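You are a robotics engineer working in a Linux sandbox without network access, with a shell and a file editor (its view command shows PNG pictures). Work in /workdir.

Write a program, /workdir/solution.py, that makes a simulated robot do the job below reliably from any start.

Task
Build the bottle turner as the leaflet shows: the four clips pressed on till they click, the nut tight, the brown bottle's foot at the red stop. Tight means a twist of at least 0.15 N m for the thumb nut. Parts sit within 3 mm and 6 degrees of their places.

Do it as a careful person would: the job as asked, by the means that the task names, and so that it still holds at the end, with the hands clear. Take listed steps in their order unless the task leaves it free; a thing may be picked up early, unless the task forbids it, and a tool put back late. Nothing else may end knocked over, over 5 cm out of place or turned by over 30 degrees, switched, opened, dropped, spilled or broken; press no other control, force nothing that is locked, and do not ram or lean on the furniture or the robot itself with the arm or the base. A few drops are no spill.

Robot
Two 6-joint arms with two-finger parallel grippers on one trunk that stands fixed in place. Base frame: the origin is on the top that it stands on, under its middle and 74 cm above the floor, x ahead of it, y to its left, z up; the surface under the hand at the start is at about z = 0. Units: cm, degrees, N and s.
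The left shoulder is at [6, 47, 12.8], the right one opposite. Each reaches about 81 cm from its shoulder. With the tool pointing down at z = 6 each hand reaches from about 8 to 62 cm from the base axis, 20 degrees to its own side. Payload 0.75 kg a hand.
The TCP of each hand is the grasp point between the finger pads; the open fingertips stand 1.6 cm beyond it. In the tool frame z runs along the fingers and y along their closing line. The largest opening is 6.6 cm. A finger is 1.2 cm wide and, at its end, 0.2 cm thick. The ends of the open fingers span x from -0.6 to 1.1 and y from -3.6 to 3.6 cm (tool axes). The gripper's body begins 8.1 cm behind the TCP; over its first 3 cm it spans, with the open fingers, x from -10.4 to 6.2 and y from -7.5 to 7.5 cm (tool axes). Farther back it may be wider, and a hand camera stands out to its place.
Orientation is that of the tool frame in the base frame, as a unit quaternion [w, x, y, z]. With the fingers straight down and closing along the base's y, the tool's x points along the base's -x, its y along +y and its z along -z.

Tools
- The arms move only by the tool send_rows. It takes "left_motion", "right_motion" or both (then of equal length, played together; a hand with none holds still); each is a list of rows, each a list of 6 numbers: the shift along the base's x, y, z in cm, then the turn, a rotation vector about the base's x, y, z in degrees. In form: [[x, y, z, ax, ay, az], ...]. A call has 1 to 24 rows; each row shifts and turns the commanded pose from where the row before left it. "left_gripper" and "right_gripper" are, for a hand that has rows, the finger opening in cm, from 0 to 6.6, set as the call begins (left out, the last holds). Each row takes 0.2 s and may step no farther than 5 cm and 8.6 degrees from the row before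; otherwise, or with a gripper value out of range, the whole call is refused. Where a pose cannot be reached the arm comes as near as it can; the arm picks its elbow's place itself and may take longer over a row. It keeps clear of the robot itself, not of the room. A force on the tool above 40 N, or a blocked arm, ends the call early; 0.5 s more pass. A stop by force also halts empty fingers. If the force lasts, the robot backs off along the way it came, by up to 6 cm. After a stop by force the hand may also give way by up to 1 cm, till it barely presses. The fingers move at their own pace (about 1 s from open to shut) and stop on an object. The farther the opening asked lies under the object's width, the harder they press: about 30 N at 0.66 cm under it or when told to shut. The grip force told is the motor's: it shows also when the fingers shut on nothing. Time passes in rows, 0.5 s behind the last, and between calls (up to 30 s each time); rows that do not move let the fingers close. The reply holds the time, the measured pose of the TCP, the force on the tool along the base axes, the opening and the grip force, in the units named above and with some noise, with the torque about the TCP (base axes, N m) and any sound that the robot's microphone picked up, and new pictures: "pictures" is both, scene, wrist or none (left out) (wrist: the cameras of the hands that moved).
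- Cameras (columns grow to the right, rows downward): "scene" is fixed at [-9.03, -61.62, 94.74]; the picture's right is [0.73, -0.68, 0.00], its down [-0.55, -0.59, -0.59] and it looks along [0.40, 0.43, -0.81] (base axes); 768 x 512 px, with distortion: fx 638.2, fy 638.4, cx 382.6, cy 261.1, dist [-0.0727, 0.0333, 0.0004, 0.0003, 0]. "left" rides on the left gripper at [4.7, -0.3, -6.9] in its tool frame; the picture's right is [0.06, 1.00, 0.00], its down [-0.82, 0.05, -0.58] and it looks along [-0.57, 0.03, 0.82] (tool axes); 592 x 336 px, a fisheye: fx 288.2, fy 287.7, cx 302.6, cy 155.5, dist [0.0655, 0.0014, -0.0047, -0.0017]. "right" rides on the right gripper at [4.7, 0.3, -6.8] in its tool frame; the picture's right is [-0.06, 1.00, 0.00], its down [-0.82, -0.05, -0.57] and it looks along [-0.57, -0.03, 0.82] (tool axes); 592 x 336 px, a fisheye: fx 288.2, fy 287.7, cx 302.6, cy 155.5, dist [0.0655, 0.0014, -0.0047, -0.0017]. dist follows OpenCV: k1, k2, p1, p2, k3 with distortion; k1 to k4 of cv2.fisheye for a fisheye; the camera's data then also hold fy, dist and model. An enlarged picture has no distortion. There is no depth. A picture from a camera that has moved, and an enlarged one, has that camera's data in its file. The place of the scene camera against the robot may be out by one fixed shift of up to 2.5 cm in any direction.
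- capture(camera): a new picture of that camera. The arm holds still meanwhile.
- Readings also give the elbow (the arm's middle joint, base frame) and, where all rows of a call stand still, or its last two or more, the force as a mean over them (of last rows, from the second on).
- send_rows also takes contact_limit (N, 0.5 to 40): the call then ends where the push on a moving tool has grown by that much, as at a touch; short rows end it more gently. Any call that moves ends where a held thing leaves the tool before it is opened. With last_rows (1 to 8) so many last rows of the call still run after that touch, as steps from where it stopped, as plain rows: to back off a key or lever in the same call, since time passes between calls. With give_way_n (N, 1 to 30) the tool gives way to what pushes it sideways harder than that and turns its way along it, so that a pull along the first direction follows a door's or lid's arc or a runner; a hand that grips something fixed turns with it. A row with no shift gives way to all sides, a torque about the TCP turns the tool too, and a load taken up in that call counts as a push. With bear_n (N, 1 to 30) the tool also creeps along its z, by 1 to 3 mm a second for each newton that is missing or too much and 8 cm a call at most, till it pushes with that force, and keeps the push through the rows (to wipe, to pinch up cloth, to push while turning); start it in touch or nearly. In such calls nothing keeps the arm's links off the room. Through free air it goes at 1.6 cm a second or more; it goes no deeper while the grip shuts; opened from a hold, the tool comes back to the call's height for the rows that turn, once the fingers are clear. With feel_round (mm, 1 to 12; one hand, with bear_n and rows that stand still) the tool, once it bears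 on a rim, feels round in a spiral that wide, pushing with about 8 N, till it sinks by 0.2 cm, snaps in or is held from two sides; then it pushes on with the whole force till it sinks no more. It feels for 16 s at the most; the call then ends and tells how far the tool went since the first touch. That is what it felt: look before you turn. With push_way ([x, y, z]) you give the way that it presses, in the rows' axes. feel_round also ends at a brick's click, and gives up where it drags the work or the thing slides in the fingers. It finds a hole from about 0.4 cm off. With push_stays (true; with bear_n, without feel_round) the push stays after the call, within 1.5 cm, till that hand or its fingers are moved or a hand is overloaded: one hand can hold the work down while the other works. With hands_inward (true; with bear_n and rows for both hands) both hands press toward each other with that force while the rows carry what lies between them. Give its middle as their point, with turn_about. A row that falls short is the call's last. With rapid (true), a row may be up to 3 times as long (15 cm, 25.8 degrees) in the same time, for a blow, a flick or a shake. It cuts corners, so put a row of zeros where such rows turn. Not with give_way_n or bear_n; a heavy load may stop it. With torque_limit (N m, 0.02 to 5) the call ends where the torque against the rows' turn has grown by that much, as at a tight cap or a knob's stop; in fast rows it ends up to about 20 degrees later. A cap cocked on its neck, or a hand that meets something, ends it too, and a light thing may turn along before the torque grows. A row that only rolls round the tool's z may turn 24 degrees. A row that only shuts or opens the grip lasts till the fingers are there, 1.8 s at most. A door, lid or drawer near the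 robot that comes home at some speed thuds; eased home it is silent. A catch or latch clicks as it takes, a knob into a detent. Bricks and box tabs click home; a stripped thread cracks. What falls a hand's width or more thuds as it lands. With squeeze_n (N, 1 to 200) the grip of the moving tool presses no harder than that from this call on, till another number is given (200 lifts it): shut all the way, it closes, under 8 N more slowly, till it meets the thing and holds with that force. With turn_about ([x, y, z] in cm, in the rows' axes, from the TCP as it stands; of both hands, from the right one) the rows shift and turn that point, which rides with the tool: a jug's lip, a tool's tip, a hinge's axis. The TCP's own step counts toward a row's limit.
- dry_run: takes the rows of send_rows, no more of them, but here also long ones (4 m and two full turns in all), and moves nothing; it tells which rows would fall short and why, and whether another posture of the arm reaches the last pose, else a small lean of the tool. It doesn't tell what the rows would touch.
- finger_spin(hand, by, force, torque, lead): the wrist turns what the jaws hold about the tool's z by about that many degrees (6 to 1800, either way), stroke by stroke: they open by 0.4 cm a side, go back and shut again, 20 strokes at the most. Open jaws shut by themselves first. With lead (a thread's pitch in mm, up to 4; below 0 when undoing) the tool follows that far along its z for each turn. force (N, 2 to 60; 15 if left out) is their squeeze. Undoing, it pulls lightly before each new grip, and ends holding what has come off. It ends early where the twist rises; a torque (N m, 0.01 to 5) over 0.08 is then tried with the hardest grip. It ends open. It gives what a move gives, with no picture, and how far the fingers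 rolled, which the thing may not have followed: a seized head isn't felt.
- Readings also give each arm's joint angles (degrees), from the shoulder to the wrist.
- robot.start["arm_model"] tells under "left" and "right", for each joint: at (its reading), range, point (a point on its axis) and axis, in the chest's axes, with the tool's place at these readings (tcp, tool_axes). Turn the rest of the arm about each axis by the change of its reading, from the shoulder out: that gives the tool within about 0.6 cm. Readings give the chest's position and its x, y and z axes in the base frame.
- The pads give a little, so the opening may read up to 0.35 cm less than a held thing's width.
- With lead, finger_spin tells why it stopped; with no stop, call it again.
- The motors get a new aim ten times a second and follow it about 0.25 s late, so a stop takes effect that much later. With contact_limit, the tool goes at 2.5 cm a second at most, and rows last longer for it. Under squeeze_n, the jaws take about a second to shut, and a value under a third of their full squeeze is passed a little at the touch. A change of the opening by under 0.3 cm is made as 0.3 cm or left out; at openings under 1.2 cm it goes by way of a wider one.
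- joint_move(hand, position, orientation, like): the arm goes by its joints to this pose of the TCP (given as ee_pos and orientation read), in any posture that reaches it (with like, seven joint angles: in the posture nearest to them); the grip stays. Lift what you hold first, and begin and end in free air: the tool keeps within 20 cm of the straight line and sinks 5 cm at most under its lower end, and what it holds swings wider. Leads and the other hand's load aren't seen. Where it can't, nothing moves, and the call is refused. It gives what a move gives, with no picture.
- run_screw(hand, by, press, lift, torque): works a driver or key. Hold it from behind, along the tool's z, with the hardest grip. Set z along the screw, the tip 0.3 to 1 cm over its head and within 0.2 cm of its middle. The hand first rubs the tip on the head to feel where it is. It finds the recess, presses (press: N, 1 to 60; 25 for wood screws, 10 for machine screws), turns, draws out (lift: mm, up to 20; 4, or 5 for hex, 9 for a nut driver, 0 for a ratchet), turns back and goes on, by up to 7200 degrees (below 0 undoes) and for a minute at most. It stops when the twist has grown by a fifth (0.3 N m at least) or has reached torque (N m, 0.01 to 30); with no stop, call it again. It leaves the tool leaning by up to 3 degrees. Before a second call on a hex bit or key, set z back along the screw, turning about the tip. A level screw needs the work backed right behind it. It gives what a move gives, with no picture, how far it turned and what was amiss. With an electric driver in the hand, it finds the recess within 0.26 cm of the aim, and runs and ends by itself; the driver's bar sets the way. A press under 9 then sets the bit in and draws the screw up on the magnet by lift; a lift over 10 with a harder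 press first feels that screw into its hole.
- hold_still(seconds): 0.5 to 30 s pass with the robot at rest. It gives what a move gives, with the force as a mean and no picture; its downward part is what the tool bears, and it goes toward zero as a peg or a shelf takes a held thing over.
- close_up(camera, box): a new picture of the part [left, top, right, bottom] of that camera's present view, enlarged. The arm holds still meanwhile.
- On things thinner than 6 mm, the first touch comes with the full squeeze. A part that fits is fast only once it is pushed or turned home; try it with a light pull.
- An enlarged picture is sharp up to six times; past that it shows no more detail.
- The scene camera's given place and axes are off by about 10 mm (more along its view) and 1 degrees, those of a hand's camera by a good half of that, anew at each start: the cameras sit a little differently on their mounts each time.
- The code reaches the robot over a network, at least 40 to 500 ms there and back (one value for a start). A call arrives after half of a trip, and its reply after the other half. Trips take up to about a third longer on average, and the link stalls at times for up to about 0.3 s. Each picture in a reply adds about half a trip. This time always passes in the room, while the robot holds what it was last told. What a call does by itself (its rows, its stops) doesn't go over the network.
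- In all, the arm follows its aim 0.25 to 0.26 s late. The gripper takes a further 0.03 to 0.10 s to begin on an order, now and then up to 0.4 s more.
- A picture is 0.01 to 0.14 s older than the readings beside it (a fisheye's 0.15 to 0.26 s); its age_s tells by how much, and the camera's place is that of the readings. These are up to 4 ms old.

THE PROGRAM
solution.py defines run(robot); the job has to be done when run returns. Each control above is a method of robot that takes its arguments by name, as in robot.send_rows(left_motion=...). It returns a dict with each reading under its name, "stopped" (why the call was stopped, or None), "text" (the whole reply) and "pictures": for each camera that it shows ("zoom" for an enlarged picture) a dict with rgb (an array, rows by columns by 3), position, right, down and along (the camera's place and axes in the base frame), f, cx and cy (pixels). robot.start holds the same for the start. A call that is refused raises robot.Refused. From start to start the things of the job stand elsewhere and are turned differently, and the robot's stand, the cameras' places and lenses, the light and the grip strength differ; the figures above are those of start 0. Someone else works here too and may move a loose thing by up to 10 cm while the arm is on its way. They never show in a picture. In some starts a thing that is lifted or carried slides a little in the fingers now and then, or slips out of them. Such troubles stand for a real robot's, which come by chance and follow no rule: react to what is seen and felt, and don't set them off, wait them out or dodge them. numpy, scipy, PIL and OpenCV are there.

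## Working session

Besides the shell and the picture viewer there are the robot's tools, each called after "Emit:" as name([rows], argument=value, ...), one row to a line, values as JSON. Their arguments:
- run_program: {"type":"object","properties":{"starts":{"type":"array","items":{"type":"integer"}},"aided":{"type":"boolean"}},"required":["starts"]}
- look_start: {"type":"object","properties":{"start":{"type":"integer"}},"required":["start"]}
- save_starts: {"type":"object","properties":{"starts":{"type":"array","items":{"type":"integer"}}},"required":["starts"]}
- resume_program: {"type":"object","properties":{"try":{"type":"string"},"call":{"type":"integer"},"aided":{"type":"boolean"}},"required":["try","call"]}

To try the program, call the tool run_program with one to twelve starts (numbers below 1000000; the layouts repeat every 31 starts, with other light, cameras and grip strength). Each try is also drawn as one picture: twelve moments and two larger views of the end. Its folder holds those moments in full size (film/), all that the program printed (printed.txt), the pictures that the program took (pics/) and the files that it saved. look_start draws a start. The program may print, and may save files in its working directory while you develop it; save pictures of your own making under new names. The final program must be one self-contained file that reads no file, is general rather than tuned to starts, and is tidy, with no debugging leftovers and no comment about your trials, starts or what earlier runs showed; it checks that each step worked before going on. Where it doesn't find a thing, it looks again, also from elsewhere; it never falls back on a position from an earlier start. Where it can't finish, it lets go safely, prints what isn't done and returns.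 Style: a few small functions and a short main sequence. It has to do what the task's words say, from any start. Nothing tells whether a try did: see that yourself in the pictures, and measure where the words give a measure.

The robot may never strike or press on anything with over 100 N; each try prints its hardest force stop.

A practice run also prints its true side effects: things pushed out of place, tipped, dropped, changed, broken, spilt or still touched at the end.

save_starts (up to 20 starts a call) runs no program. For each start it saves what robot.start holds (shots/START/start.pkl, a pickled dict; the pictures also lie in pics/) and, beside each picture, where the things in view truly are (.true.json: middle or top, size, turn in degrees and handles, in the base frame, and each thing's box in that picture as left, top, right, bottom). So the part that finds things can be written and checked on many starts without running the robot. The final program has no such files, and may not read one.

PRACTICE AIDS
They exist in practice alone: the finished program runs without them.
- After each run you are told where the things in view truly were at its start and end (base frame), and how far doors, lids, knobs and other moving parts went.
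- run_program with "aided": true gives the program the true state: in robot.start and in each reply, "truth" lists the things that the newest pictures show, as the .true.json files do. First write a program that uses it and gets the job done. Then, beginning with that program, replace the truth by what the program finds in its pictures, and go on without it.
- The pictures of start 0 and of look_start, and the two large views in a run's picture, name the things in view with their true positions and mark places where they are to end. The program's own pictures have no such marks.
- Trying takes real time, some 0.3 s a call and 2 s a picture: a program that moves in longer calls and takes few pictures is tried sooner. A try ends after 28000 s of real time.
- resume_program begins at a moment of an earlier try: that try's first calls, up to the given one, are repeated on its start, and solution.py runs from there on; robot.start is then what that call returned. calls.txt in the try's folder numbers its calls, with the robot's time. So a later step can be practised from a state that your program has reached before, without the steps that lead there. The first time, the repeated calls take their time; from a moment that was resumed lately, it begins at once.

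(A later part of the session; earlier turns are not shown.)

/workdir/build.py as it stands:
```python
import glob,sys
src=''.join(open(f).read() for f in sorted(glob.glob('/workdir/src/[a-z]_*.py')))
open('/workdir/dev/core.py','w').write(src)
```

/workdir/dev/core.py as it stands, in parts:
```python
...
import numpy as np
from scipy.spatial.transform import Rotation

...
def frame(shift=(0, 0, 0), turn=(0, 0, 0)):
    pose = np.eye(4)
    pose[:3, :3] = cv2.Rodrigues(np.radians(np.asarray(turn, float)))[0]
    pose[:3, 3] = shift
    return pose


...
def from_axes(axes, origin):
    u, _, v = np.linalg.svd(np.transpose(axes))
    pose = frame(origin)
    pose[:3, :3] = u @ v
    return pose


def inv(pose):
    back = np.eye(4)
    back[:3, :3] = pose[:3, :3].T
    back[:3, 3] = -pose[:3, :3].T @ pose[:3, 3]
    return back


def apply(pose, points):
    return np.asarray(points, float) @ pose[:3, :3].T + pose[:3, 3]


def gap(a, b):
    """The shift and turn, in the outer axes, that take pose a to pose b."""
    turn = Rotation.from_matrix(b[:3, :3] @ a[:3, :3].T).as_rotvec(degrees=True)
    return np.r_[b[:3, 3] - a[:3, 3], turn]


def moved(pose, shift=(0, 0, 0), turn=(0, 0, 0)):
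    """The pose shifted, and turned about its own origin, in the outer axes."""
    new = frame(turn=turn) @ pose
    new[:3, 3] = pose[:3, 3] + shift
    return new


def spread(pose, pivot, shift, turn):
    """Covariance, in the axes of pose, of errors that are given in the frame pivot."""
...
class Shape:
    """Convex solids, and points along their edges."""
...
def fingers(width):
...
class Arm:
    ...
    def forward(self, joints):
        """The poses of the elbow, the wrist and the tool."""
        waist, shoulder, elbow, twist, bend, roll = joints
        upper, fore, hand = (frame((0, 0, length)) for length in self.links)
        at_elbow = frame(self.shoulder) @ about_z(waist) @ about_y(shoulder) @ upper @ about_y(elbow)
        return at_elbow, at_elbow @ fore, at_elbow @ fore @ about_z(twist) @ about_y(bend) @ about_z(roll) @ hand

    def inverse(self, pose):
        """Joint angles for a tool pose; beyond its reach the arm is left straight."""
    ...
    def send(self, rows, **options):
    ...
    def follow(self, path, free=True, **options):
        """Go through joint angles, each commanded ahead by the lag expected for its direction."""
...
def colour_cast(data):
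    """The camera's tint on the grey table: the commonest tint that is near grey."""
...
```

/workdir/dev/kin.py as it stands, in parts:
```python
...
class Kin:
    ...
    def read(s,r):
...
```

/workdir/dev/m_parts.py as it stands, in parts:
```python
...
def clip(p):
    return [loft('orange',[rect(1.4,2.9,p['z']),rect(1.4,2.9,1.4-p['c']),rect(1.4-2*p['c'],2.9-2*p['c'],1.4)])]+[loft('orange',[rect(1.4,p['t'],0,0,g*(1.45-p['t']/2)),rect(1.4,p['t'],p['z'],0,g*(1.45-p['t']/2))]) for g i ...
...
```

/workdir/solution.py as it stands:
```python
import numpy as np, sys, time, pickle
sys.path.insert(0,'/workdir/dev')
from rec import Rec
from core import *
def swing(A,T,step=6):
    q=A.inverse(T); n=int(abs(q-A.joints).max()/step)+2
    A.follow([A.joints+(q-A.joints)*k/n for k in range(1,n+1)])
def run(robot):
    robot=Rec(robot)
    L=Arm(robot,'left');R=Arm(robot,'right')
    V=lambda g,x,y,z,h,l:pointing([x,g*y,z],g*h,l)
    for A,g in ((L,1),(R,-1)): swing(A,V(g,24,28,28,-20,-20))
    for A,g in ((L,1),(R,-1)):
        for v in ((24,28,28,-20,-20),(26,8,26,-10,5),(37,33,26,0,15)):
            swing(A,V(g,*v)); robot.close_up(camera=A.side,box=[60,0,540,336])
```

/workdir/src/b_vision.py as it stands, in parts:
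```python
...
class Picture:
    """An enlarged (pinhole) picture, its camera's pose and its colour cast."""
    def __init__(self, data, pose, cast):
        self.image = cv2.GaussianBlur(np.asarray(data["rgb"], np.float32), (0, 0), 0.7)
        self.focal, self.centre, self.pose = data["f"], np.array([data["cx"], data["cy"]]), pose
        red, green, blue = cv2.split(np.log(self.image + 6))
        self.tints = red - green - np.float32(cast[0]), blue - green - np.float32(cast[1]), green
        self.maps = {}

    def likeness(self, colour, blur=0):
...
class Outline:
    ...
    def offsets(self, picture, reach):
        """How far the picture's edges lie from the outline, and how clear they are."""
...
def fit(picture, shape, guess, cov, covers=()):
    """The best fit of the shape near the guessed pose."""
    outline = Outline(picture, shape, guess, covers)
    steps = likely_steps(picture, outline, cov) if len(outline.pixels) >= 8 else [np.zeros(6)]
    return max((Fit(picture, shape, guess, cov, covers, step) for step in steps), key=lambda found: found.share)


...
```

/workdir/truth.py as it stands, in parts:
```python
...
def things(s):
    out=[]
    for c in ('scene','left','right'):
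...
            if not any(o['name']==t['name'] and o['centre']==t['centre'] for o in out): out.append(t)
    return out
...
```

```bash
cd /workdir && cat dev/rec.py dev/tools.py dev/d1.py dev/d2.py dev/d3.py truth.py montage.py; ls runs pics start0 start0/*
```

```text
import pickle, time, numpy as np
class Rec:
    """Records every call and reply into log.pkl."""
    def __init__(s, robot):
        s.r=robot; s.start=robot.start; s.Refused=robot.Refused; s.n=0; s.f=open('log.pkl','wb'); s.dump('start',{},robot.start,0)
    def dump(s,name,kw,rep,dt):
        import cv2
        rep=dict(rep); pics={}
        for c,p in (rep.get('pictures') or {}).items():
            q=dict(p); q['rgb']=cv2.imencode('.png',np.ascontiguousarray(p['rgb']),[cv2.IMWRITE_PNG_COMPRESSION,1])[1]; pics[c]=q
        rep['pictures']=pics
        pickle.dump((s.n,name,kw,rep,dt),s.f); s.f.flush()
    def __getattr__(s,name):
        def call(**kw):
            t=time.time(); rep=getattr(s.r,name)(**kw); s.n+=1; s.dump(name,kw,rep,time.time()-t); return rep
        return call
def load(d, decode=True):
    import cv2
    out=[]
    with open(d+'/log.pkl','rb') as f:
        while True:
            try: e=pickle.load(f)
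            except Exception: break
            if decode:
                for p in e[3]['pictures'].values(): p['rgb']=cv2.imdecode(p['rgb'],1)
            out.append(e)
    return out
import sys; sys.path.insert(0,'/workdir')
import core, vis, numpy as np, cv2
from core import *
from rec import load
from montage import montage
from col import white
np.set_printoptions(precision=2,suppress=True,linewidth=200)
def tw(T): return gap(np.eye(4),T)
def campose(p): return from_axes([p['right'],p['down'],p['along']],p['position'])
def zooms(d):
    log=load(d); st=log[0][3]; cast={c:white(vis.Picture(st['pictures'][c]))[[0,2]] for c in ('left','right','scene')}
    out=[];last=st
    for n,name,kw,rep,dt in log:
        if 'left_ee_pos' in rep: last=rep
        if name=='close_up':
            p=rep['pictures']['zoom']; P=Picture(p,campose(p),cast[kw['camera']]); P.data=p; P.side=kw['camera']; P.r=last; P.n=n; out.append(P)
    return st,out
def overlay(P,items,scale=1,crop=False):
    im=cv2.resize(np.ascontiguousarray(P.data['rgb'][:,:,::-1]),None,fx=scale,fy=scale,interpolation=cv2.INTER_CUBIC); allu=[]
    for it in items:
        o=Outline(P,it[0],it[1],it[2] if len(it)>2 else ())
        if not len(o.pixels): continue
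        off,cl=o.offsets(P,3); allu.append(o.pixels)
        for p,f,c in zip(o.pixels,off,cl):
            col=(0,255,0) if c>.5 and abs(f)<1.5 else (255,0,255)
            cv2.circle(im,tuple(int(round(((v+.5)*scale-.5)*16)) for v in p),14,col,-1,cv2.LINE_AA,4)
    if crop and allu:
        u=np.concatenate(allu)*scale; c=(u.min(0)+u.max(0))/2; h=(u.max(0)-u.min(0)).max()/2*1.2+10
        im=cv2.warpAffine(im,np.array([[1,0,h-c[0]],[0,1,h-c[1]]])*crop/2/h,(crop,crop),flags=cv2.INTER_AREA)
    return im
def old(pieces):
    s=vis.Shape()
    for c,e,so in pieces: s.E.append(e); s.solids+=so; s.tags+=[(c,int(not so))]*len(e)
    return s
def param_fit(make,par,free,obs,rounds=(8,6,4,3,3),psig=.3):
    """obs: list of dict(P,T,guess,cov,arg,key); poses shared by key. Gauss-Newton over parameters and poses."""
    keys=sorted({o['key'] for o in obs}); par0=dict(par); n=len(free); pose={o['key']:o['T'] for o in obs}; first={o['key']:o for o in obs}
    for reach in rounds:
        cache={}; rows=[]
        for o in obs:
            a=o.get('arg')
            if a not in cache: cache[a]=[make(par,a)]+[make({**par,f:par[f]+1e-4},a) for f in free]
            S=cache[a]; T=pose[o['key']]; ol=Outline(o['P'],S[0],T,o.get('covers',()))
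            if len(ol.pixels)<8: continue
            off,cl=ol.offsets(o['P'],reach); J=np.zeros((len(off),n+6*len(keys))); k=keys.index(o['key']); J[:,n+6*k:n+6*k+6]=ol.slope
            for j,s in enumerate(S[1:]):
                if s.points.shape==S[0].points.shape: J[:,j]=(ol.slope[:,:3]*(s.points-S[0].points)[ol.index]).sum(1)*1e4
            rows.append((J,off,cl*ol.length/max(ol.length.sum(),100)*80))
        J,off,w=(np.concatenate(x) for x in zip(*rows)); H0=np.zeros((J.shape[1],)*2); d=np.zeros(J.shape[1]); H0[:n,:n]=np.eye(n)/psig**2; d[:n]=[par[f]-par0[f] for f in free]
        for k,key in enumerate(keys): sl=slice(n+6*k,n+6*k+6); H0[sl,sl]=np.linalg.inv(first[key]['cov']); d[sl]=tw(inv(first[key]['guess'])@pose[key])
        x=np.zeros(J.shape[1])
        for sc in np.maximum(reach*np.array([.7,.35,.2,.1]),.6):
            pull=J.T*w/(1+((off-J@x)/sc)**2); C=np.linalg.inv(H0+pull@J); x=C@(pull@off-H0@d)
        for j,f in enumerate(free): par[f]+=x[j]
        for k,key in enumerate(keys): pose[key]=pose[key]@frame(x[n+6*k:n+6*k+3],x[n+6*k+3:n+6*k+6])
    for o in obs: o['T']=pose[o['key']]
    print('median res %.2f'%np.median(abs(off-J@x)[w>0]),{f:'%.3f+-%.3f'%(par[f],C[j,j]**.5) for j,f in enumerate(free)})
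def pinhole(p,f=220,size=592):
    V=vis.Picture(p); g=np.stack(np.meshgrid(np.arange(size),np.arange(size)),-1); X=np.dstack([(g-[size/2,size*.35])/f,np.ones((size,size))])
    u=V.project(apply(V.T,X)).astype(np.float32); return dict(p,rgb=cv2.remap(V.rgb,u[...,0],u[...,1],cv2.INTER_CUBIC,borderMode=cv2.BORDER_REPLICATE),f=f,cx=size/2,cy=size*.35)
from tools import *
import time,pickle
class Fake: pass
FG=Shape(.1,*fingers(6.6))
def prep(s):
    st,Z=zooms(f'../runs/012_start{s}'); Fake.start=st; b=[t for t in st['truth'] if t['name']=='turner base'][0]; B=frame([*b['centre'][:2],0],[0,0,b['yaw']])
    for side in ('left','right'):
        A=Arm(Fake,side); M=inv(A.reading)@campose(st['pictures'][side]); Zs=[P for P in Z if P.side==side]; cast=colour_cast(Zs[0].data)
        F=fit(Picture(Zs[0].data,M,cast),FG,np.eye(4),spread(np.eye(4),M,[.35,.35,.7],.6)); M2=inv(F.pose)@M
        for P in Zs: P.tool=P.pose@inv(M); P.__init__(P.data,P.tool@M2,cast)
        P=Zs[1]; t=time.time(); Fs=list(candidates(P,BASE,[(FG,P.tool)],2.5)); F2=max(Fs,key=lambda f:f.share)
        print(s,side,'cast',cast,white(vis.Picture(st['pictures'][side]))[[0,2]],'fing %.2f'%F.share,'base',np.array([f.share for f in Fs]),gap(B,F2.pose),'%.1fs'%(time.time()-t))
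        true=B@inv(F2.pose)@P.tool; q=A.inverse(P.tool); J=np.stack([gap(P.tool,A.forward(q+d)[2])*1e3 for d in np.eye(6)*1e-3],1); W=np.array([10,10,10,4,4,2.])
        off=np.linalg.solve((J*W[:,None]**2).T@J+np.diag(1/np.array([1,.6,.5,2.5,1,1.7])**2),J.T@(W**2*gap(P.tool,true)))
        for P in Zs: P.tool=A.forward(A.inverse(P.tool)+off)[2]; P.pose=P.tool@M2; P.maps={}
    return st,Z
if __name__=='__main__':
    D={s:prep(s) for s in (1,2,4,8,9,13,17,22,25,28)}
    ims=[]
    for s in (1,9,13,22,28):
        P=D[s][1][1]; g=np.stack(np.meshgrid(np.arange(40,-30,-1/6),np.arange(95,35,-1/6),[0]),-1)[:,:,0][...,[1,0,2]]
        im=sample(P.data['rgb'][:,:,::-1].copy(),P.project(g))
        for x in range(40,95,10): cv2.line(im,(0,(95-x)*6),(420,(95-x)*6),(0,255,0)); cv2.putText(im,str(x),(0,(95-x)*6),0,.4,(0,0,255))
        for y in range(-20,40,10): cv2.line(im,((40-y)*6,0),((40-y)*6,360),(0,255,0)); cv2.putText(im,str(y),((40-y)*6,355),0,.4,(0,0,255))
        ims.append(im)
    montage(ims,'../tmp/m.png',3,1); pickle.dump({s:(st['truth'],[(P.data,P.pose,P.tool,colour_cast(Z[0 if P.side=='left' else 3].data)) for P in Z]) for s,(st,Z) in D.items()},open('../tmp/survey.pkl','wb'))
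from tools import *
import time,pickle
D=pickle.load(open('../tmp/survey.pkl','rb')); FG=Shape(.1,*fingers(6.6))
COLOURS['paper']=lambda a,b,v: 4*v+2*b
def pics(s):
    out=[]
    for data,pose,tool,cast in D[s][1]: P=Picture(data,pose,cast); P.data=data; P.tool=tool; P.cov=[(FG,tool)]; out.append(P)
    return out
def make(p,_=None): return Shape(.503,loft('paper',[rect(.2,p['w'],0),rect(.2,p['w'],p['h'])],about_y(p['lean']*10)))
if __name__=='__main__':
  par=dict(w=40,h=29,lean=2.)
  for rnd in range(3):
    obs=[]
    for s in D:
        b=[t for t in D[s][0] if t['name']=='turner base'][0]; G=frame([51.5,b['centre'][1],0]); Ps=pics(s)
        F=max((fit(Ps[k],make(par),G,spread(G,G,[2.5,4,.1],[.2,1,5]),Ps[k].cov) for k in (1,4)),key=lambda f:f.share)
        for k in (1,2,4,5): obs.append(dict(P=Ps[k],T=F.pose,guess=G,cov=spread(G,G,[2.5,4,.1],[.2,.2,5]),key=s,covers=Ps[k].cov))
        if rnd==2: print(s,b['centre'],b['yaw'],'%.2f'%F.share,tw(F.pose))
    param_fit(make,par,list(par),obs,(25,15,10,6,4,4),psig=2)
  montage([overlay(o['P'],[(make(par),o['T'],o['covers'])]) for o in obs[:40:5]],'../tmp/m.png',4,.6)
  # wall
  for s in D:
    P=pics(s)[2]; g=np.stack(np.meshgrid(np.arange(58,80,.1),[33,38],[0],indexing='ij'),-1)[:,:,0]; b=sample(P.tints[1],P.project(g)); print(s,[round(58+.1*np.argmax(b[:,j]<-.15),1) for j in (0,1)],end='; ')
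from d2 import *
NAMES={PEG:'stop peg',BLOCK:'bearing block',ROLLER:'roller',CLIP:'bearing clip',POST:'hopper post',PAN:'catch pan',BOTTLE:'small brown bottle',ARM:'hopper arm',NUT:'-',HOPPER:'sand hopper'}
kinds=[k for k in NAMES if not sys.argv[1:] or k.name.split()[-1] in sys.argv[1:]]
R={k:[] for k in kinds}; TT={k:0 for k in kinds}; ims=[];lab=[]
for s in D:
    Ps=pics(s); G=frame([51.5,3,0]); Lf=max((fit(Ps[k],LEAFLET.shape,G,spread(G,G,[2.5,5,.1],[.2,1,5]),Ps[k].cov) for k in (1,4)),key=lambda f:f.share).pose
    for kind in kinds:
        tr=[np.array(t['centre'][:2]) for t in D[s][0] if t['name']==NAMES[kind]]; best={}; false=[]
        for j in ((0,2) if kind in (BLOCK,CLIP,ROLLER) else (3,5)):
            P=Ps[j]; t=time.time(); cov=P.cov+[(LEAFLET.shape,Lf)]; Fs=list(candidates(P,kind,cov,.5)); TT[kind]+=time.time()-t
            for F in Fs:
                d=[np.linalg.norm(F.pose[:2,3]-x) for x in tr]
                if d and min(d)<1.3:
                    k=int(np.argmin(d))
                    if F.share>best.get(k,(0,))[0]: best[k]=(F.share,P,F,cov)
                elif F.share>.55: false.append((F.share,P,F,cov))
        R[kind].append(' '.join('%d'%(best.get(k,(0,))[0]*100) for k in range(len(tr)))+' ('+' '.join('%d'%(f[0]*100) for f in sorted(false,key=lambda f:-f[0]))+')')
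        for f in [b for b in best.values() if b[0]<.65]+([] if kind in(NUT,CLIP) else false):
            ims.append(overlay(f[1],[(kind.shape,f[2].pose,f[3])],3,200)); lab.append('%s %d %s %.2f'%(kind.name[-6:],s,'F' if f in false else 'T',f[0]))
for k in kinds: print(k.name,'%.1fs'%(TT[k]/len(D)),' | '.join(R[k]))
if ims: montage(ims[:35],'../tmp/m.png',7,1,lab)
import json,pickle,glob
def things(s):
    out=[]
    for c in ('scene','left','right'):
        for t in json.load(open(f'/workdir/shots/{s}/pics/000_{c}.true.json'))['things']:
            if not any(o['name']==t['name'] and o['centre']==t['centre'] for o in out): out.append(t)
    return out
def start(s): return pickle.load(open(f'/workdir/shots/{s}/start.pkl','rb'))
import cv2,numpy as np,sys
def montage(files,out,cols=2,scale=1.0,labels=None):
    ims=[cv2.imread(f) if isinstance(f,str) else f for f in files]
    ims=[cv2.resize(i,None,fx=scale,fy=scale,interpolation=cv2.INTER_AREA if scale<1 else cv2.INTER_CUBIC) for i in ims]
    h=max(i.shape[0] for i in ims);w=max(i.shape[1] for i in ims)
    rows=(len(ims)+cols-1)//cols
    M=np.zeros((rows*h,cols*w,3),np.uint8)
    for k,i in enumerate(ims):
        r,c=divmod(k,cols);M[r*h:r*h+i.shape[0],c*w:c*w+i.shape[1]]=i
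        l=labels[k] if labels else (files[k].split('/')[-1] if isinstance(files[k],str) else str(k))
        cv2.putText(M,str(l),(c*w+4,r*h+14),0,0.5,(0,255,255),1)
    cv2.imwrite(out,M)
if __name__=='__main__':
    montage(sys.argv[4:],sys.argv[1],int(sys.argv[2]),float(sys.argv[3]))
pics:

runs:
002_start1
004_start16
005_start16
005_start30
006_start0
007_start0
008_start0
009_start0
010_start0
011_start0
011_start3
011_start5
012_start1
012_start13
012_start17
012_start2
012_start22
012_start25
012_start28
012_start4
012_start8
012_start9

start0:
pics

start0/pics:
000_left.json
000_left.png
000_right.json
000_right.png
000_scene.json
000_scene.png
```

View /workdir/start0/pics/000_scene.png

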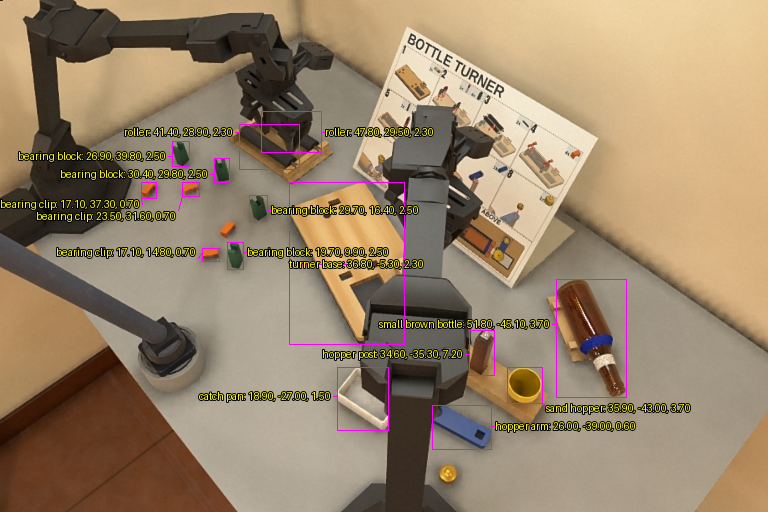

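```bash
cd /workdir && for d in runs/002_start1 runs/004_start16 runs/005_start16 runs/005_start30 runs/006_start0; do echo $d; ls $d $d/pics | head -30 | tr '\n' ' '; echo; done; ls tmp
```

```text
runs/002_start1
runs/002_start1: pics  runs/002_start1/pics: 000_left.json 000_left.png 000_right.json 000_right.png 000_scene.json 000_scene.png 
runs/004_start16
runs/004_start16: calls.txt film film.png pics printed.txt solution.py  runs/004_start16/pics: 000_left.json 000_left.png 000_right.json 000_right.png 000_scene.json 000_scene.png 001_left.json 001_left.png 001_right.json 001_right.png 001_scene.json 001_scene.png 002_zoom.json 002_zoom.png 003_zoom.json 003_zoom.png 004_zoom.json 004_zoom.png 005_zoom.json 005_zoom.png 006_zoom.json 
runs/005_start16
runs/005_start16: calls.txt film film.png pics printed.txt solution.py  runs/005_start16/pics: 000_left.json 000_left.png 000_right.json 000_right.png 000_scene.json 000_scene.png 001_scene.json 001_scene.png 002_zoom.json 002_zoom.png 003_zoom.json 003_zoom.png 004_zoom.json 004_zoom.png 005_zoom.json 005_zoom.png 006_zoom.json 006_zoom.png 007_zoom.json 007_zoom.png 008_zoom.json 
runs/005_start30
runs/005_start30: calls.txt film film.png pics printed.txt solution.py  runs/005_start30/pics: 000_left.json 000_left.png 000_right.json 000_right.png 000_scene.json 000_scene.png 001_scene.json 001_scene.png 002_zoom.json 002_zoom.png 003_zoom.json 003_zoom.png 004_zoom.json 004_zoom.png 005_zoom.json 005_zoom.png 006_zoom.json 006_zoom.png 007_zoom.json 007_zoom.png 008_zoom.json 
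runs/006_start0
runs/006_start0: calls.txt film film.png log.pkl pics printed.txt solution.py  runs/006_start0/pics: 000_left.json 000_left.png 000_right.json 000_right.png 000_scene.json 000_scene.png 001_left.json 001_left.png 001_right.json 001_right.png 010_zoom.json 010_zoom.png 015_zoom.json 015_zoom.png 019_zoom.json 019_zoom.png 025_zoom.json 025_zoom.png 028_zoom.json 028_zoom.png 
base_par.pkl
finger_par.pkl
kin.pkl
m.png
m1.png
m2.png
poses.pkl
survey.pkl
```

```bash
cd /workdir && python3 montage.py tmp/m.png 4 0.45 runs/005_start30/pics/*zoom.png runs/005_start16/pics/*zoom.png; ls runs/005_start30/pics/*zoom.png runs/005_start16/pics/*zoom.png | wc -l; cat runs/005_start30/solution.py
```

```text
34
import numpy as np, os, sys, cv2, json
def run(robot):
    s=robot.start
    T=s['truth']; print(type(T)); 
    L=np.array(s['left_ee_pos']);R=np.array(s['right_ee_pos'])
    dl=np.array([20,75,30])-L; dr=np.array([20,-75,30])-R
    r=robot.send_rows(left_motion=[list(dl/20)+[0,0,0]]*20,right_motion=[list(dr/20)+[0,0,0]]*20,pictures='scene')
    print(r['text'][:300])
    p=r['pictures']['scene']
    def proj(X):
        d=np.array(X)-p['position'];x=(d@p['right'])/(d@p['along']);y=(d@p['down'])/(d@p['along'])
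        k=p['dist'];r2=x*x+y*y;g=1+k[0]*r2+k[1]*r2*r2
        return np.array([p['cx']+p['f']*x*g,p['cy']+p['f']*y*g])
    T=r['truth']
    print(T)
    n=1
    for t in T:
        pts=[np.array(t['centre'],float)]
        if t['name']=='turner base':
            a=np.radians(t['yaw']);u=np.array([np.cos(a),np.sin(a),0]);pts=[pts[0]+u*k for k in (-11,0,10)]
        if t['name']=='bearing block' and n>6: continue
        for c in pts:
            u=proj(c)
            robot.close_up(camera='scene',box=[int(u[0]-64),int(u[1]-42),int(u[0]+64),int(u[1]+43)]); n+=1
            print(n,t['name'])
```

View /workdir/tmp/m.png

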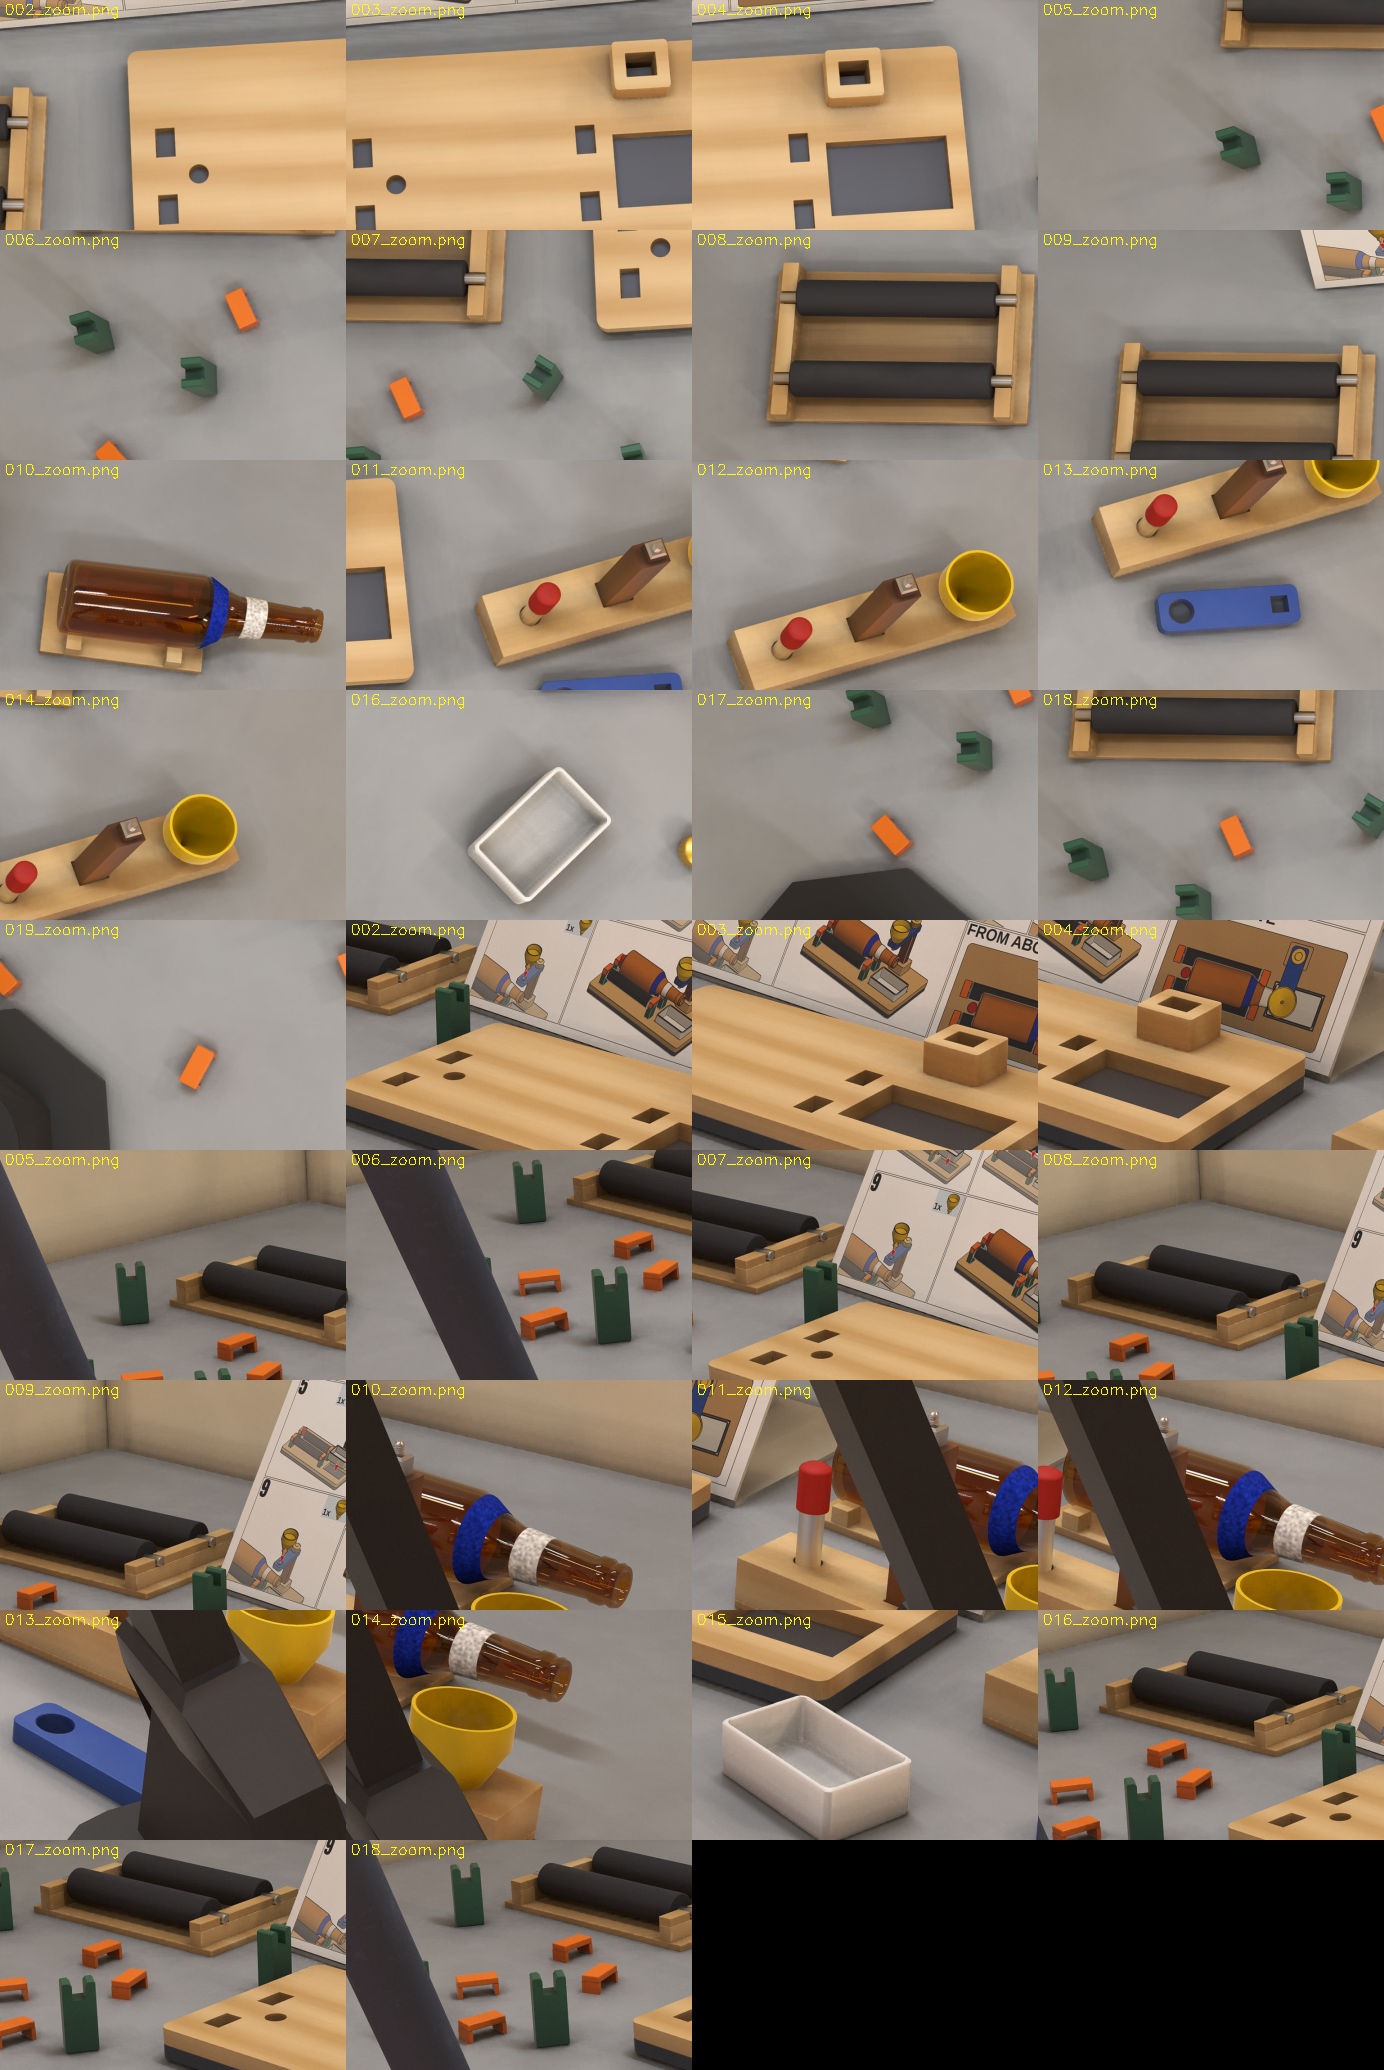

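```bash
cd /workdir && cat > tmp/r.py <<'E'
import sys; sys.path[:0]=['/workdir','/workdir/dev']
from truth import *; from core import *
np.set_printoptions(precision=1,suppress=True,linewidth=200)
for s in range(31):
    T=things(s); b=[t for t in T if t['name']=='turner base'][0]; B=frame([*b['centre'][:2],0],[0,0,b['yaw']])
    st=start(s); sh={k:np.array(st['arm_model'][k]['point'][1])+st['chest position'] for k in ('left','right')}
    d=lambda p,k:np.linalg.norm((apply(B,p)-sh[k])[:2])
    print(s,np.array(b['centre'][:2]),round(b['yaw']),'stud R %.1f L %.1f'%(d([7.8,5.5,0],'right'),d([7.8,5.5,0],'left')),'peg R %.1f'%d([-11,-2,0],'right'),'hop R %.1f'%d([7.8,-2,0],'right'),'blkL %.1f'%max(d([3.4,.6,0],'left'),d([3.4,-4.6,0],'left')),sh['right'])
print(st['arm_model']['right']['range'])
E
python3 tmp/r.py
```

```text
0 [36.8 -5.3] -107 stud R 47.0 L 70.1 peg R 61.8 hop R 43.8 blkL 63.5 [  6.  -47.   12.8]
1 [30.8  3. ] -81 stud R 53.4 L 59.8 peg R 64.1 hop R 48.4 blkL 53.9 [  6.  -47.   12.8]
2 [31.3  4.1] -107 stud R 50.7 L 59.2 peg R 67.7 hop R 49.0 blkL 52.6 [  6.  -47.   12.8]
3 [31.5  2.6] -102 stud R 50.2 L 60.7 peg R 66.0 hop R 47.7 blkL 54.2 [  6.  -47.   12.8]
4 [33.3  2.6] -80 stud R 54.8 L 61.4 peg R 64.5 hop R 49.4 blkL 55.5 [  6.  -47.   12.8]
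5 [37.9 -6.2] -96 stud R 48.9 L 71.6 peg R 60.5 hop R 44.2 blkL 65.1 [  6.  -47.   12.8]
6 [36.5 -2.6] -84 stud R 52.3 L 67.6 peg R 61.6 hop R 46.8 blkL 61.6 [  6.  -47.   12.8]
7 [34.5 -5.3] -80 stud R 49.7 L 68.8 peg R 57.7 hop R 43.7 blkL 63.0 [  6.  -47.   12.8]
8 [32.2  4.6] -73 stud R 56.9 L 58.9 peg R 65.1 hop R 51.0 blkL 53.3 [  6.  -47.   12.8]
9 [30.8  7.3] -78 stud R 57.4 L 56.1 peg R 67.8 hop R 52.3 blkL 50.2 [  6.  -47.   12.8]
10 [31.4  7.9] -97 stud R 55.3 L 56.1 peg R 70.5 hop R 52.5 blkL 49.6 [  6.  -47.   12.8]
11 [32.4 -8.8] -86 stud R 44.7 L 71.0 peg R 54.4 hop R 39.2 blkL 65.1 [  6.  -47.   12.8]
12 [32.5  5.6] -84 stud R 56.0 L 58.6 peg R 67.5 hop R 51.3 blkL 52.5 [  6.  -47.   12.8]
13 [32.4  6.8] -109 stud R 53.2 L 57.3 peg R 70.7 hop R 51.9 blkL 50.7 [  6.  -47.   12.8]
14 [34.2  4.1] -115 stud R 51.3 L 60.2 peg R 69.3 hop R 50.5 blkL 53.7 [  6.  -47.   12.8]
15 [36.4 -6.7] -82 stud R 49.7 L 71.0 peg R 57.6 hop R 43.7 blkL 65.1 [  6.  -47.   12.8]
16 [34.2  1.3] -88 stud R 53.0 L 63.2 peg R 64.6 hop R 48.3 blkL 57.0 [  6.  -47.   12.8]
17 [33.5  7.7] -90 stud R 57.3 L 57.5 peg R 70.5 hop R 53.4 blkL 51.1 [  6.  -47.   12.8]
18 [29.5  6.2] -70 stud R 57.1 L 55.9 peg R 65.3 hop R 51.3 blkL 50.5 [  6.  -47.   12.8]
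19 [30.7  3.3] -84 stud R 53.1 L 59.6 peg R 64.7 hop R 48.4 blkL 53.6 [  6.  -47.   12.8]
20 [36.3  3.9] -94 stud R 55.4 L 62.2 peg R 68.5 hop R 51.4 blkL 55.7 [  6.  -47.   12.8]
21 [35.8 -3.6] -79 stud R 51.9 L 68.0 peg R 59.6 hop R 45.9 blkL 62.1 [  6.  -47.   12.8]
22 [34.6 11.5] -88 stud R 61.4 L 55.1 peg R 74.2 hop R 57.3 blkL 48.7 [  6.  -47.   12.8]
23 [29.   4.9] -99 stud R 51.2 L 57.5 peg R 67.1 hop R 48.7 blkL 51.1 [  6.  -47.   12.8]
24 [35.2 -3.2] -78 stud R 52.0 L 67.3 peg R 59.6 hop R 46.0 blkL 61.5 [  6.  -47.   12.8]
25 [36.2  6.9] -65 stud R 62.4 L 59.1 peg R 67.3 hop R 55.8 blkL 53.7 [  6.  -47.   12.8]
26 [36.8  4.5] -104 stud R 54.6 L 61.8 peg R 70.1 hop R 51.9 blkL 55.2 [  6.  -47.   12.8]
27 [34.5  1.5] -97 stud R 51.9 L 63.2 peg R 65.8 hop R 48.3 blkL 56.7 [  6.  -47.   12.8]
28 [37.4  1.4] -88 stud R 55.2 L 64.9 peg R 66.0 hop R 50.2 blkL 58.6 [  6.  -47.   12.8]
29 [32.8  3.9] -104 stud R 51.8 L 60.1 peg R 67.9 hop R 49.5 blkL 53.6 [  6.  -47.   12.8]
30 [39.1  2.5] -93 stud R 56.3 L 65.0 peg R 68.4 hop R 51.9 blkL 58.5 [  6.  -47.   12.8]
[[-175.0, 175.0], [-104.0, 70.0], [0.0, 0.0], [2.0, 178.0], [-175.0, 175.0], [-105.0, 126.0], [-175.0, 175.0]]
```

```bash
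cd /workdir
cat > src/f_hand.py <<'E'


# ---------------------------------------------------------------- the hands and their cameras


WIDE, NEAR = [60, 0, 540, 336], [110, 0, 490, 336]  # parts of a hand camera's view
OPEN = 6.6
BODY = np.concatenate([np.stack(np.meshgrid(*(np.linspace(a, b, int((b - a) / 2.2) + 2) for a, b in spans)), -1).reshape(-1, 3)
                       for spans in [((-3.2, 3.2), (-8, 8), (-11.5, -7.6)), ((2.5, 6.7), (-1.7, 1.7), (-10.5, -7.4)),
                                     ((-13.5, -4), (-3.1, 3.1), (-15, -7.6)), ((-4.5, 4.5), (-3.5, 3.5), (-22, -13))]])


@lru_cache(None)
def finger_shape(width, step=0.1):
    return Shape(step, *fingers(width))


def camera_pose(data):
    return from_axes([data["right"], data["down"], data["along"]], data["position"])


class Hand(Arm):
    """An arm with its gripper and camera; its poses are corrected by the joints' offsets."""

    def __init__(self, robot, side):
        super().__init__(robot, side)
        self.sign = 1 if side == "left" else -1
        self.offsets = np.zeros(6)
        self.told_mount = self.mount = inv(self.reading) @ camera_pose(robot.start["pictures"][side])
        self.cast = self.load = self.hold = None

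    @property
    def pose(self):
        return self.forward(self.joints + self.offsets)[2]

    def solve(self, pose):
        return self.inverse(pose) - self.offsets

    def strain(self, joints):
        """A cost that grows near the joints' limits and the arm's singular postures."""
        low, high = np.maximum(self.limits[0], [-175, -175, 14, -175, 8, -175]), self.limits[1]
        room = np.minimum(joints - low, high - joints)
        return np.inf if room.min() < 2 else np.sum(np.clip(1 - room / [25, 15, 30, 25, 25, 25], 0, 1) ** 2)

    def points(self, joints, width):
        """Points on the hand and under the forearm."""
        elbow, wrist, tool = self.forward(joints + self.offsets)
        forearm = np.linspace(elbow[:3, 3], wrist[:3, 3], 12) - [0, 0, 4]
        return np.r_[apply(tool, np.r_[finger_shape(round(width, 1), 0.7).points, BODY]), forearm]

    def look(self, box=WIDE):
        data = self.robot.close_up(camera=self.side, box=box)["pictures"]["zoom"]
        self.joints = self.inverse(camera_pose(data) @ inv(self.told_mount))
        if self.cast is None:
            self.cast = colour_cast(data)
            found = fit(Picture(data, self.mount, self.cast), finger_shape(OPEN), np.eye(4),
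                        spread(np.eye(4), self.mount, (0.35, 0.35, 0.7), 0.6))
            if found.share > 0.6:
                self.mount = inv(found.pose) @ self.mount
        picture = Picture(data, self.pose @ self.mount, self.cast)
        picture.fingers = [(finger_shape(round(self.width, 1)), self.pose)]
        return picture

    def grip(self, width, force=200):
        self.send(np.zeros((3, 6)), squeeze_n=force, **{self.side + "_gripper": width})

    def glide(self, pose, step=1.0, **options):
        """Go to a pose in a straight line."""
        start, way = self.pose, gap(self.pose, pose)
        count = int(max(np.linalg.norm(way[:3]) / step, np.linalg.norm(way[3:]) / 4)) + 1
        parts = np.minimum(np.arange(1, count + 2) / count, 1)
        self.follow([self.solve(moved(start, part * way[:3], part * way[3:])) for part in parts], **options)

    def settle(self, pose, within=0.08, point=(0, 0, 0), tries=5):
        """Correct the pose till this point of the tool stands over its place."""
        for _ in range(tries):
            miss = apply(pose, point) - apply(self.pose, point)
            if np.linalg.norm(miss * [1, 1, 0.25]) < within and abs(gap(self.pose, pose)[3:]).max() < 0.7:
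                break
            self.glide(pose)
E
sed -i 's/^import cv2$/from functools import lru_cache\n\nimport cv2/; s/^from scipy.spatial.transform import Rotation/from scipy.optimize import least_squares\nfrom scipy.spatial.transform import Rotation/' src/a_geometry.py
python3 - <<'E'
import re
p='/workdir/src/b_vision.py'; s=open(p).read()
s=s.replace('''        self.maps = {}
''','''        self.maps, self.data = {}, data
''')
open(p,'w').write(s)
E
python3 build.py; cd dev; python3 -c "
from core import *
print(len(BODY), len(finger_shape(3.0,.7).points))
import sys; sys.path.insert(0,'/workdir')
from truth import *
class F: start=start(0)
H=Hand(F,'left'); print(H.limits, H.joints)
for t in things(0): print(t)
"; cat k2.py; cat ../runs/011_start0/solution.py
```

```text
435 244
[[-175.          -92.85874308   -9.10599133 -175.         -105.
  -175.        ]
 [ 175.           81.14125692  166.89400867  175.          126.
   175.        ]] [-5.24932820e+01  3.11812569e+01  5.35240087e+01  7.65486592e-02
  9.59585478e+01 -5.24857766e+01]
{'name': 'turner base', 'centre': [36.8, -5.3, 2.3], 'size': [32.0, 16.0, 4.6], 'yaw': -107.0, 'tilt': 0, 'foot_top_z': [0.0, 4.6], 'box': [289, 182, 404, 344]}
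{'name': 'bearing block', 'centre': [26.9, 39.8, 2.5], 'size': [1.4, 2.2, 5.0], 'yaw': -71.0, 'tilt': 0, 'foot_top_z': [0.0, 5.0], 'box': [172, 141, 189, 166]}
{'name': 'bearing block', 'centre': [30.4, 29.8, 2.5], 'size': [1.4, 2.2, 5.0], 'yaw': -123.0, 'tilt': 0, 'foot_top_z': [0.0, 5.0], 'box': [214, 158, 229, 182]}
{'name': 'bearing block', 'centre': [19.7, 9.9, 2.5], 'size': [1.4, 2.2, 5.0], 'yaw': -57.0, 'tilt': 0, 'foot_top_z': [0.0, 5.0], 'box': [227, 242, 243, 269]}
{'name': 'bearing block', 'centre': [29.7, 16.4, 2.5], 'size': [1.4, 2.2, 5.0], 'yaw': -88.0, 'tilt': 0, 'foot_top_z': [0.0, 5.0], 'box': [249, 195, 267, 221]}
{'name': 'roller', 'centre': [41.4, 28.9, 2.3], 'size': [18.2, 2.8, 2.8], 'yaw': -85.0, 'tilt': 11, 'foot_top_z': [0.7, 3.9], 'box': [239, 124, 299, 169]}
{'name': 'roller', 'centre': [47.8, 29.5, 2.3], 'size': [18.2, 2.8, 2.8], 'yaw': -85.0, 'tilt': 11, 'foot_top_z': [0.7, 3.9], 'box': [261, 111, 321, 152]}
{'name': 'small brown bottle', 'centre': [51.8, -45.1, 3.7], 'size': [20.0, 5.8, 5.8], 'yaw': -122.0, 'tilt': 0, 'foot_top_z': [0.8, 6.7], 'box': [556, 279, 626, 397]}
{'name': 'stop peg', 'centre': [33.5, -28.7, 4.7], 'size': [1.8, 1.8, 8.4], 'yaw': 99.0, 'tilt': 0, 'foot_top_z': [0.5, 8.9]}
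{'name': 'hopper post', 'centre': [34.6, -35.3, 7.2], 'size': [2.2, 1.8, 13.4], 'yaw': -81.0, 'tilt': 0, 'foot_top_z': [0.5, 13.9], 'box': [469, 330, 494, 375]}
{'name': 'hopper arm', 'centre': [26.0, -39.0, 0.6], 'size': [3.0, 10.7, 1.2], 'yaw': -164.0, 'tilt': 0, 'foot_top_z': [0.0, 1.2], 'box': [432, 405, 491, 449]}
{'name': 'sand hopper', 'centre': [35.9, -43.0, 3.7], 'size': [5.0, 5.0, 6.4], 'yaw': 99.0, 'tilt': 0, 'foot_top_z': [0.5, 6.9], 'box': [507, 367, 542, 403]}
{'name': 'catch pan', 'centre': [18.9, -27.0, 1.5], 'size': [9.0, 5.6, 3.0], 'yaw': -78.0, 'tilt': 0, 'foot_top_z': [0.0, 3.0], 'box': [337, 367, 388, 430]}
{'name': 'bearing clip', 'centre': [17.1, 37.3, 0.7], 'size': [1.4, 2.9, 1.4], 'yaw': -64.0, 'tilt': 0, 'foot_top_z': [0.0, 1.4], 'box': [141, 182, 156, 198]}
{'name': 'bearing clip', 'centre': [23.5, 31.6, 0.7], 'size': [1.4, 2.9, 1.4], 'yaw': -100.0, 'tilt': 0, 'foot_top_z': [0.0, 1.4], 'box': [182, 182, 199, 196]}
{'name': 'bearing clip', 'centre': [17.1, 14.8, 0.7], 'size': [1.4, 2.9, 1.4], 'yaw': -121.0, 'tilt': 0, 'foot_top_z': [0.0, 1.4], 'box': [202, 248, 219, 261]}
from tools import *
from truth import start
import pickle
D=pickle.load(open('../tmp/kin.pkl','rb'))
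class Fake: start=start(0)
W=np.array([1/.05]*3+[1/.15]*3)
def feats(A,q,T,kind):
    J=np.stack([gap(T,A.forward(q+d)[2])*1e3 for d in np.eye(6)*1e-3],1); cols=[]
    R=np.kron(np.eye(2),T[:3,:3]); Rw=np.kron(np.eye(2),about_z(q[0])[:3,:3]); el,wr,_=A.forward(q); r=lambda P:(about_z(-q[0])[:3,:3]@(P[:3,3]-A.shoulder))[0]
    if 'j' in kind: cols.append(J*1.5)
    if 'r' in kind: cols.append(J*np.array([0,0,0,1,1,1])[:,None]*1.5)
    if 't' in kind: cols.append(R*[.2,.2,.2,.5,.5,.5])
    if 'w' in kind: cols.append(Rw*[.3,.3,.3,2,2,2])
    if 'b' in kind: cols.append(np.eye(6)*[.3,.3,.3,2,2,2])
    if 's' in kind: cols.append(np.c_[J[:,1]*(r(wr)-40)/40,J[:,2]*(r(wr)-r(el)-25)/25,J[:,4]*(r(T)-r(wr))/20])
    if 'g' in kind: cols.append(J*(q-[-50*np.sign(A.shoulder[1]),30,60,0,90,0])*.01)
    x=T[:3,3]-[35,0,0]; cols.append(np.c_[np.eye(6)[:,:2]*.03,np.r_[np.radians([-x[1],x[0],0]),0,0,1]*.3])
    return np.hstack(cols)
for kind in ('b','w','wt','j','jt','jts','jtsg','jtsb','jtsbg','rtb'):
    out=[]
    for (s,side),(rows,B,sh) in D.items():
        A=Arm(Fake,side); A.note(Fake.start); F=[feats(A,q,A.forward(q)[2],kind) for q,T,*_ in rows]; G=[gap(x[1],x[2]) for x in rows]; E=[]
        for k in range(len(rows)):
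            Fs=np.concatenate([f*W[:,None] for j,f in enumerate(F) if j!=k]); g=np.concatenate([x*W for j,x in enumerate(G) if j!=k])
            x=np.linalg.solve(Fs.T@Fs+np.eye(Fs.shape[1]),Fs.T@g); E.append(G[k]-F[k]@x)
        out.append(np.sqrt(np.mean(np.square(E),0)))
        if kind=='jts': print('   ',s,side,x[:6]*1.5,x[6:12]*[.2,.2,.2,.5,.5,.5],x[12:15])
    print(kind,np.mean(out,0).round(3).tolist())
import numpy as np, sys, time, pickle
sys.path.insert(0,'/workdir/dev')
from rec import Rec
from core import *
np.set_printoptions(precision=2,suppress=True,linewidth=200)
def swing(A,T,step=6):
    q=A.inverse(T); n=int(abs(q-A.joints).max()/step)+2
    A.follow([A.joints+(q-A.joints)*k/n for k in range(1,n+1)])
def run(robot):
    robot=Rec(robot); rng=np.random.default_rng(1)
    b=[t for t in robot.start['truth'] if t['name']=='turner base'][0]; B=frame([*b['centre'][:2],0],[0,0,b['yaw']])
    L=Arm(robot,'left');R=Arm(robot,'right'); home={L:pointing([25,35,22],-30),R:pointing([25,-35,24],30)}
    for A in (L,R): swing(A,home[A])
    for A in (L,R):
        robot.close_up(camera=A.side,box=[60,0,540,336]); n=0
        while n<22:
            p=[rng.uniform(15,40),rng.uniform(-25,25),rng.uniform(18,26) ]; d=B[:3,3]-p; head=np.degrees(np.arctan2(d[1],d[0]))+rng.uniform(-35,35)
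            if np.hypot(*d[:2])>24: continue
            if n%2 and p[1]>-12: p[2]-=8
            T=pointing(p,head,rng.uniform(-15,30)); q=A.inverse(T)
            if q[2]<25 or abs(q[5])>150 or q[4]>120 or q[4]<20 or apply(T,[-13,0,-12])[0]>48: continue
            n+=1
            swing(A,moved(A.reading,[0,0,max(0,19-A.reading[2,3])])) if A.inverse(moved(A.reading,[0,0,max(0,19-A.reading[2,3])]))[2]>15 else None
            swing(A,T); e=[gap(A.reading,T)]
            for k in range(3): A.follow([q]); e.append(gap(A.reading,T))
            print(A.side,q.round(0),'err',np.array([np.linalg.norm(x[:2]) for x in e]),np.array([x[2] for x in e]),'o',A.lag[:,0],'h',A.lag[:,1])
            robot.close_up(camera=A.side,box=[60,0,540,336])
        swing(A,pointing([25,A.shoulder[1]*.3,24])); swing(A,home[A])
```

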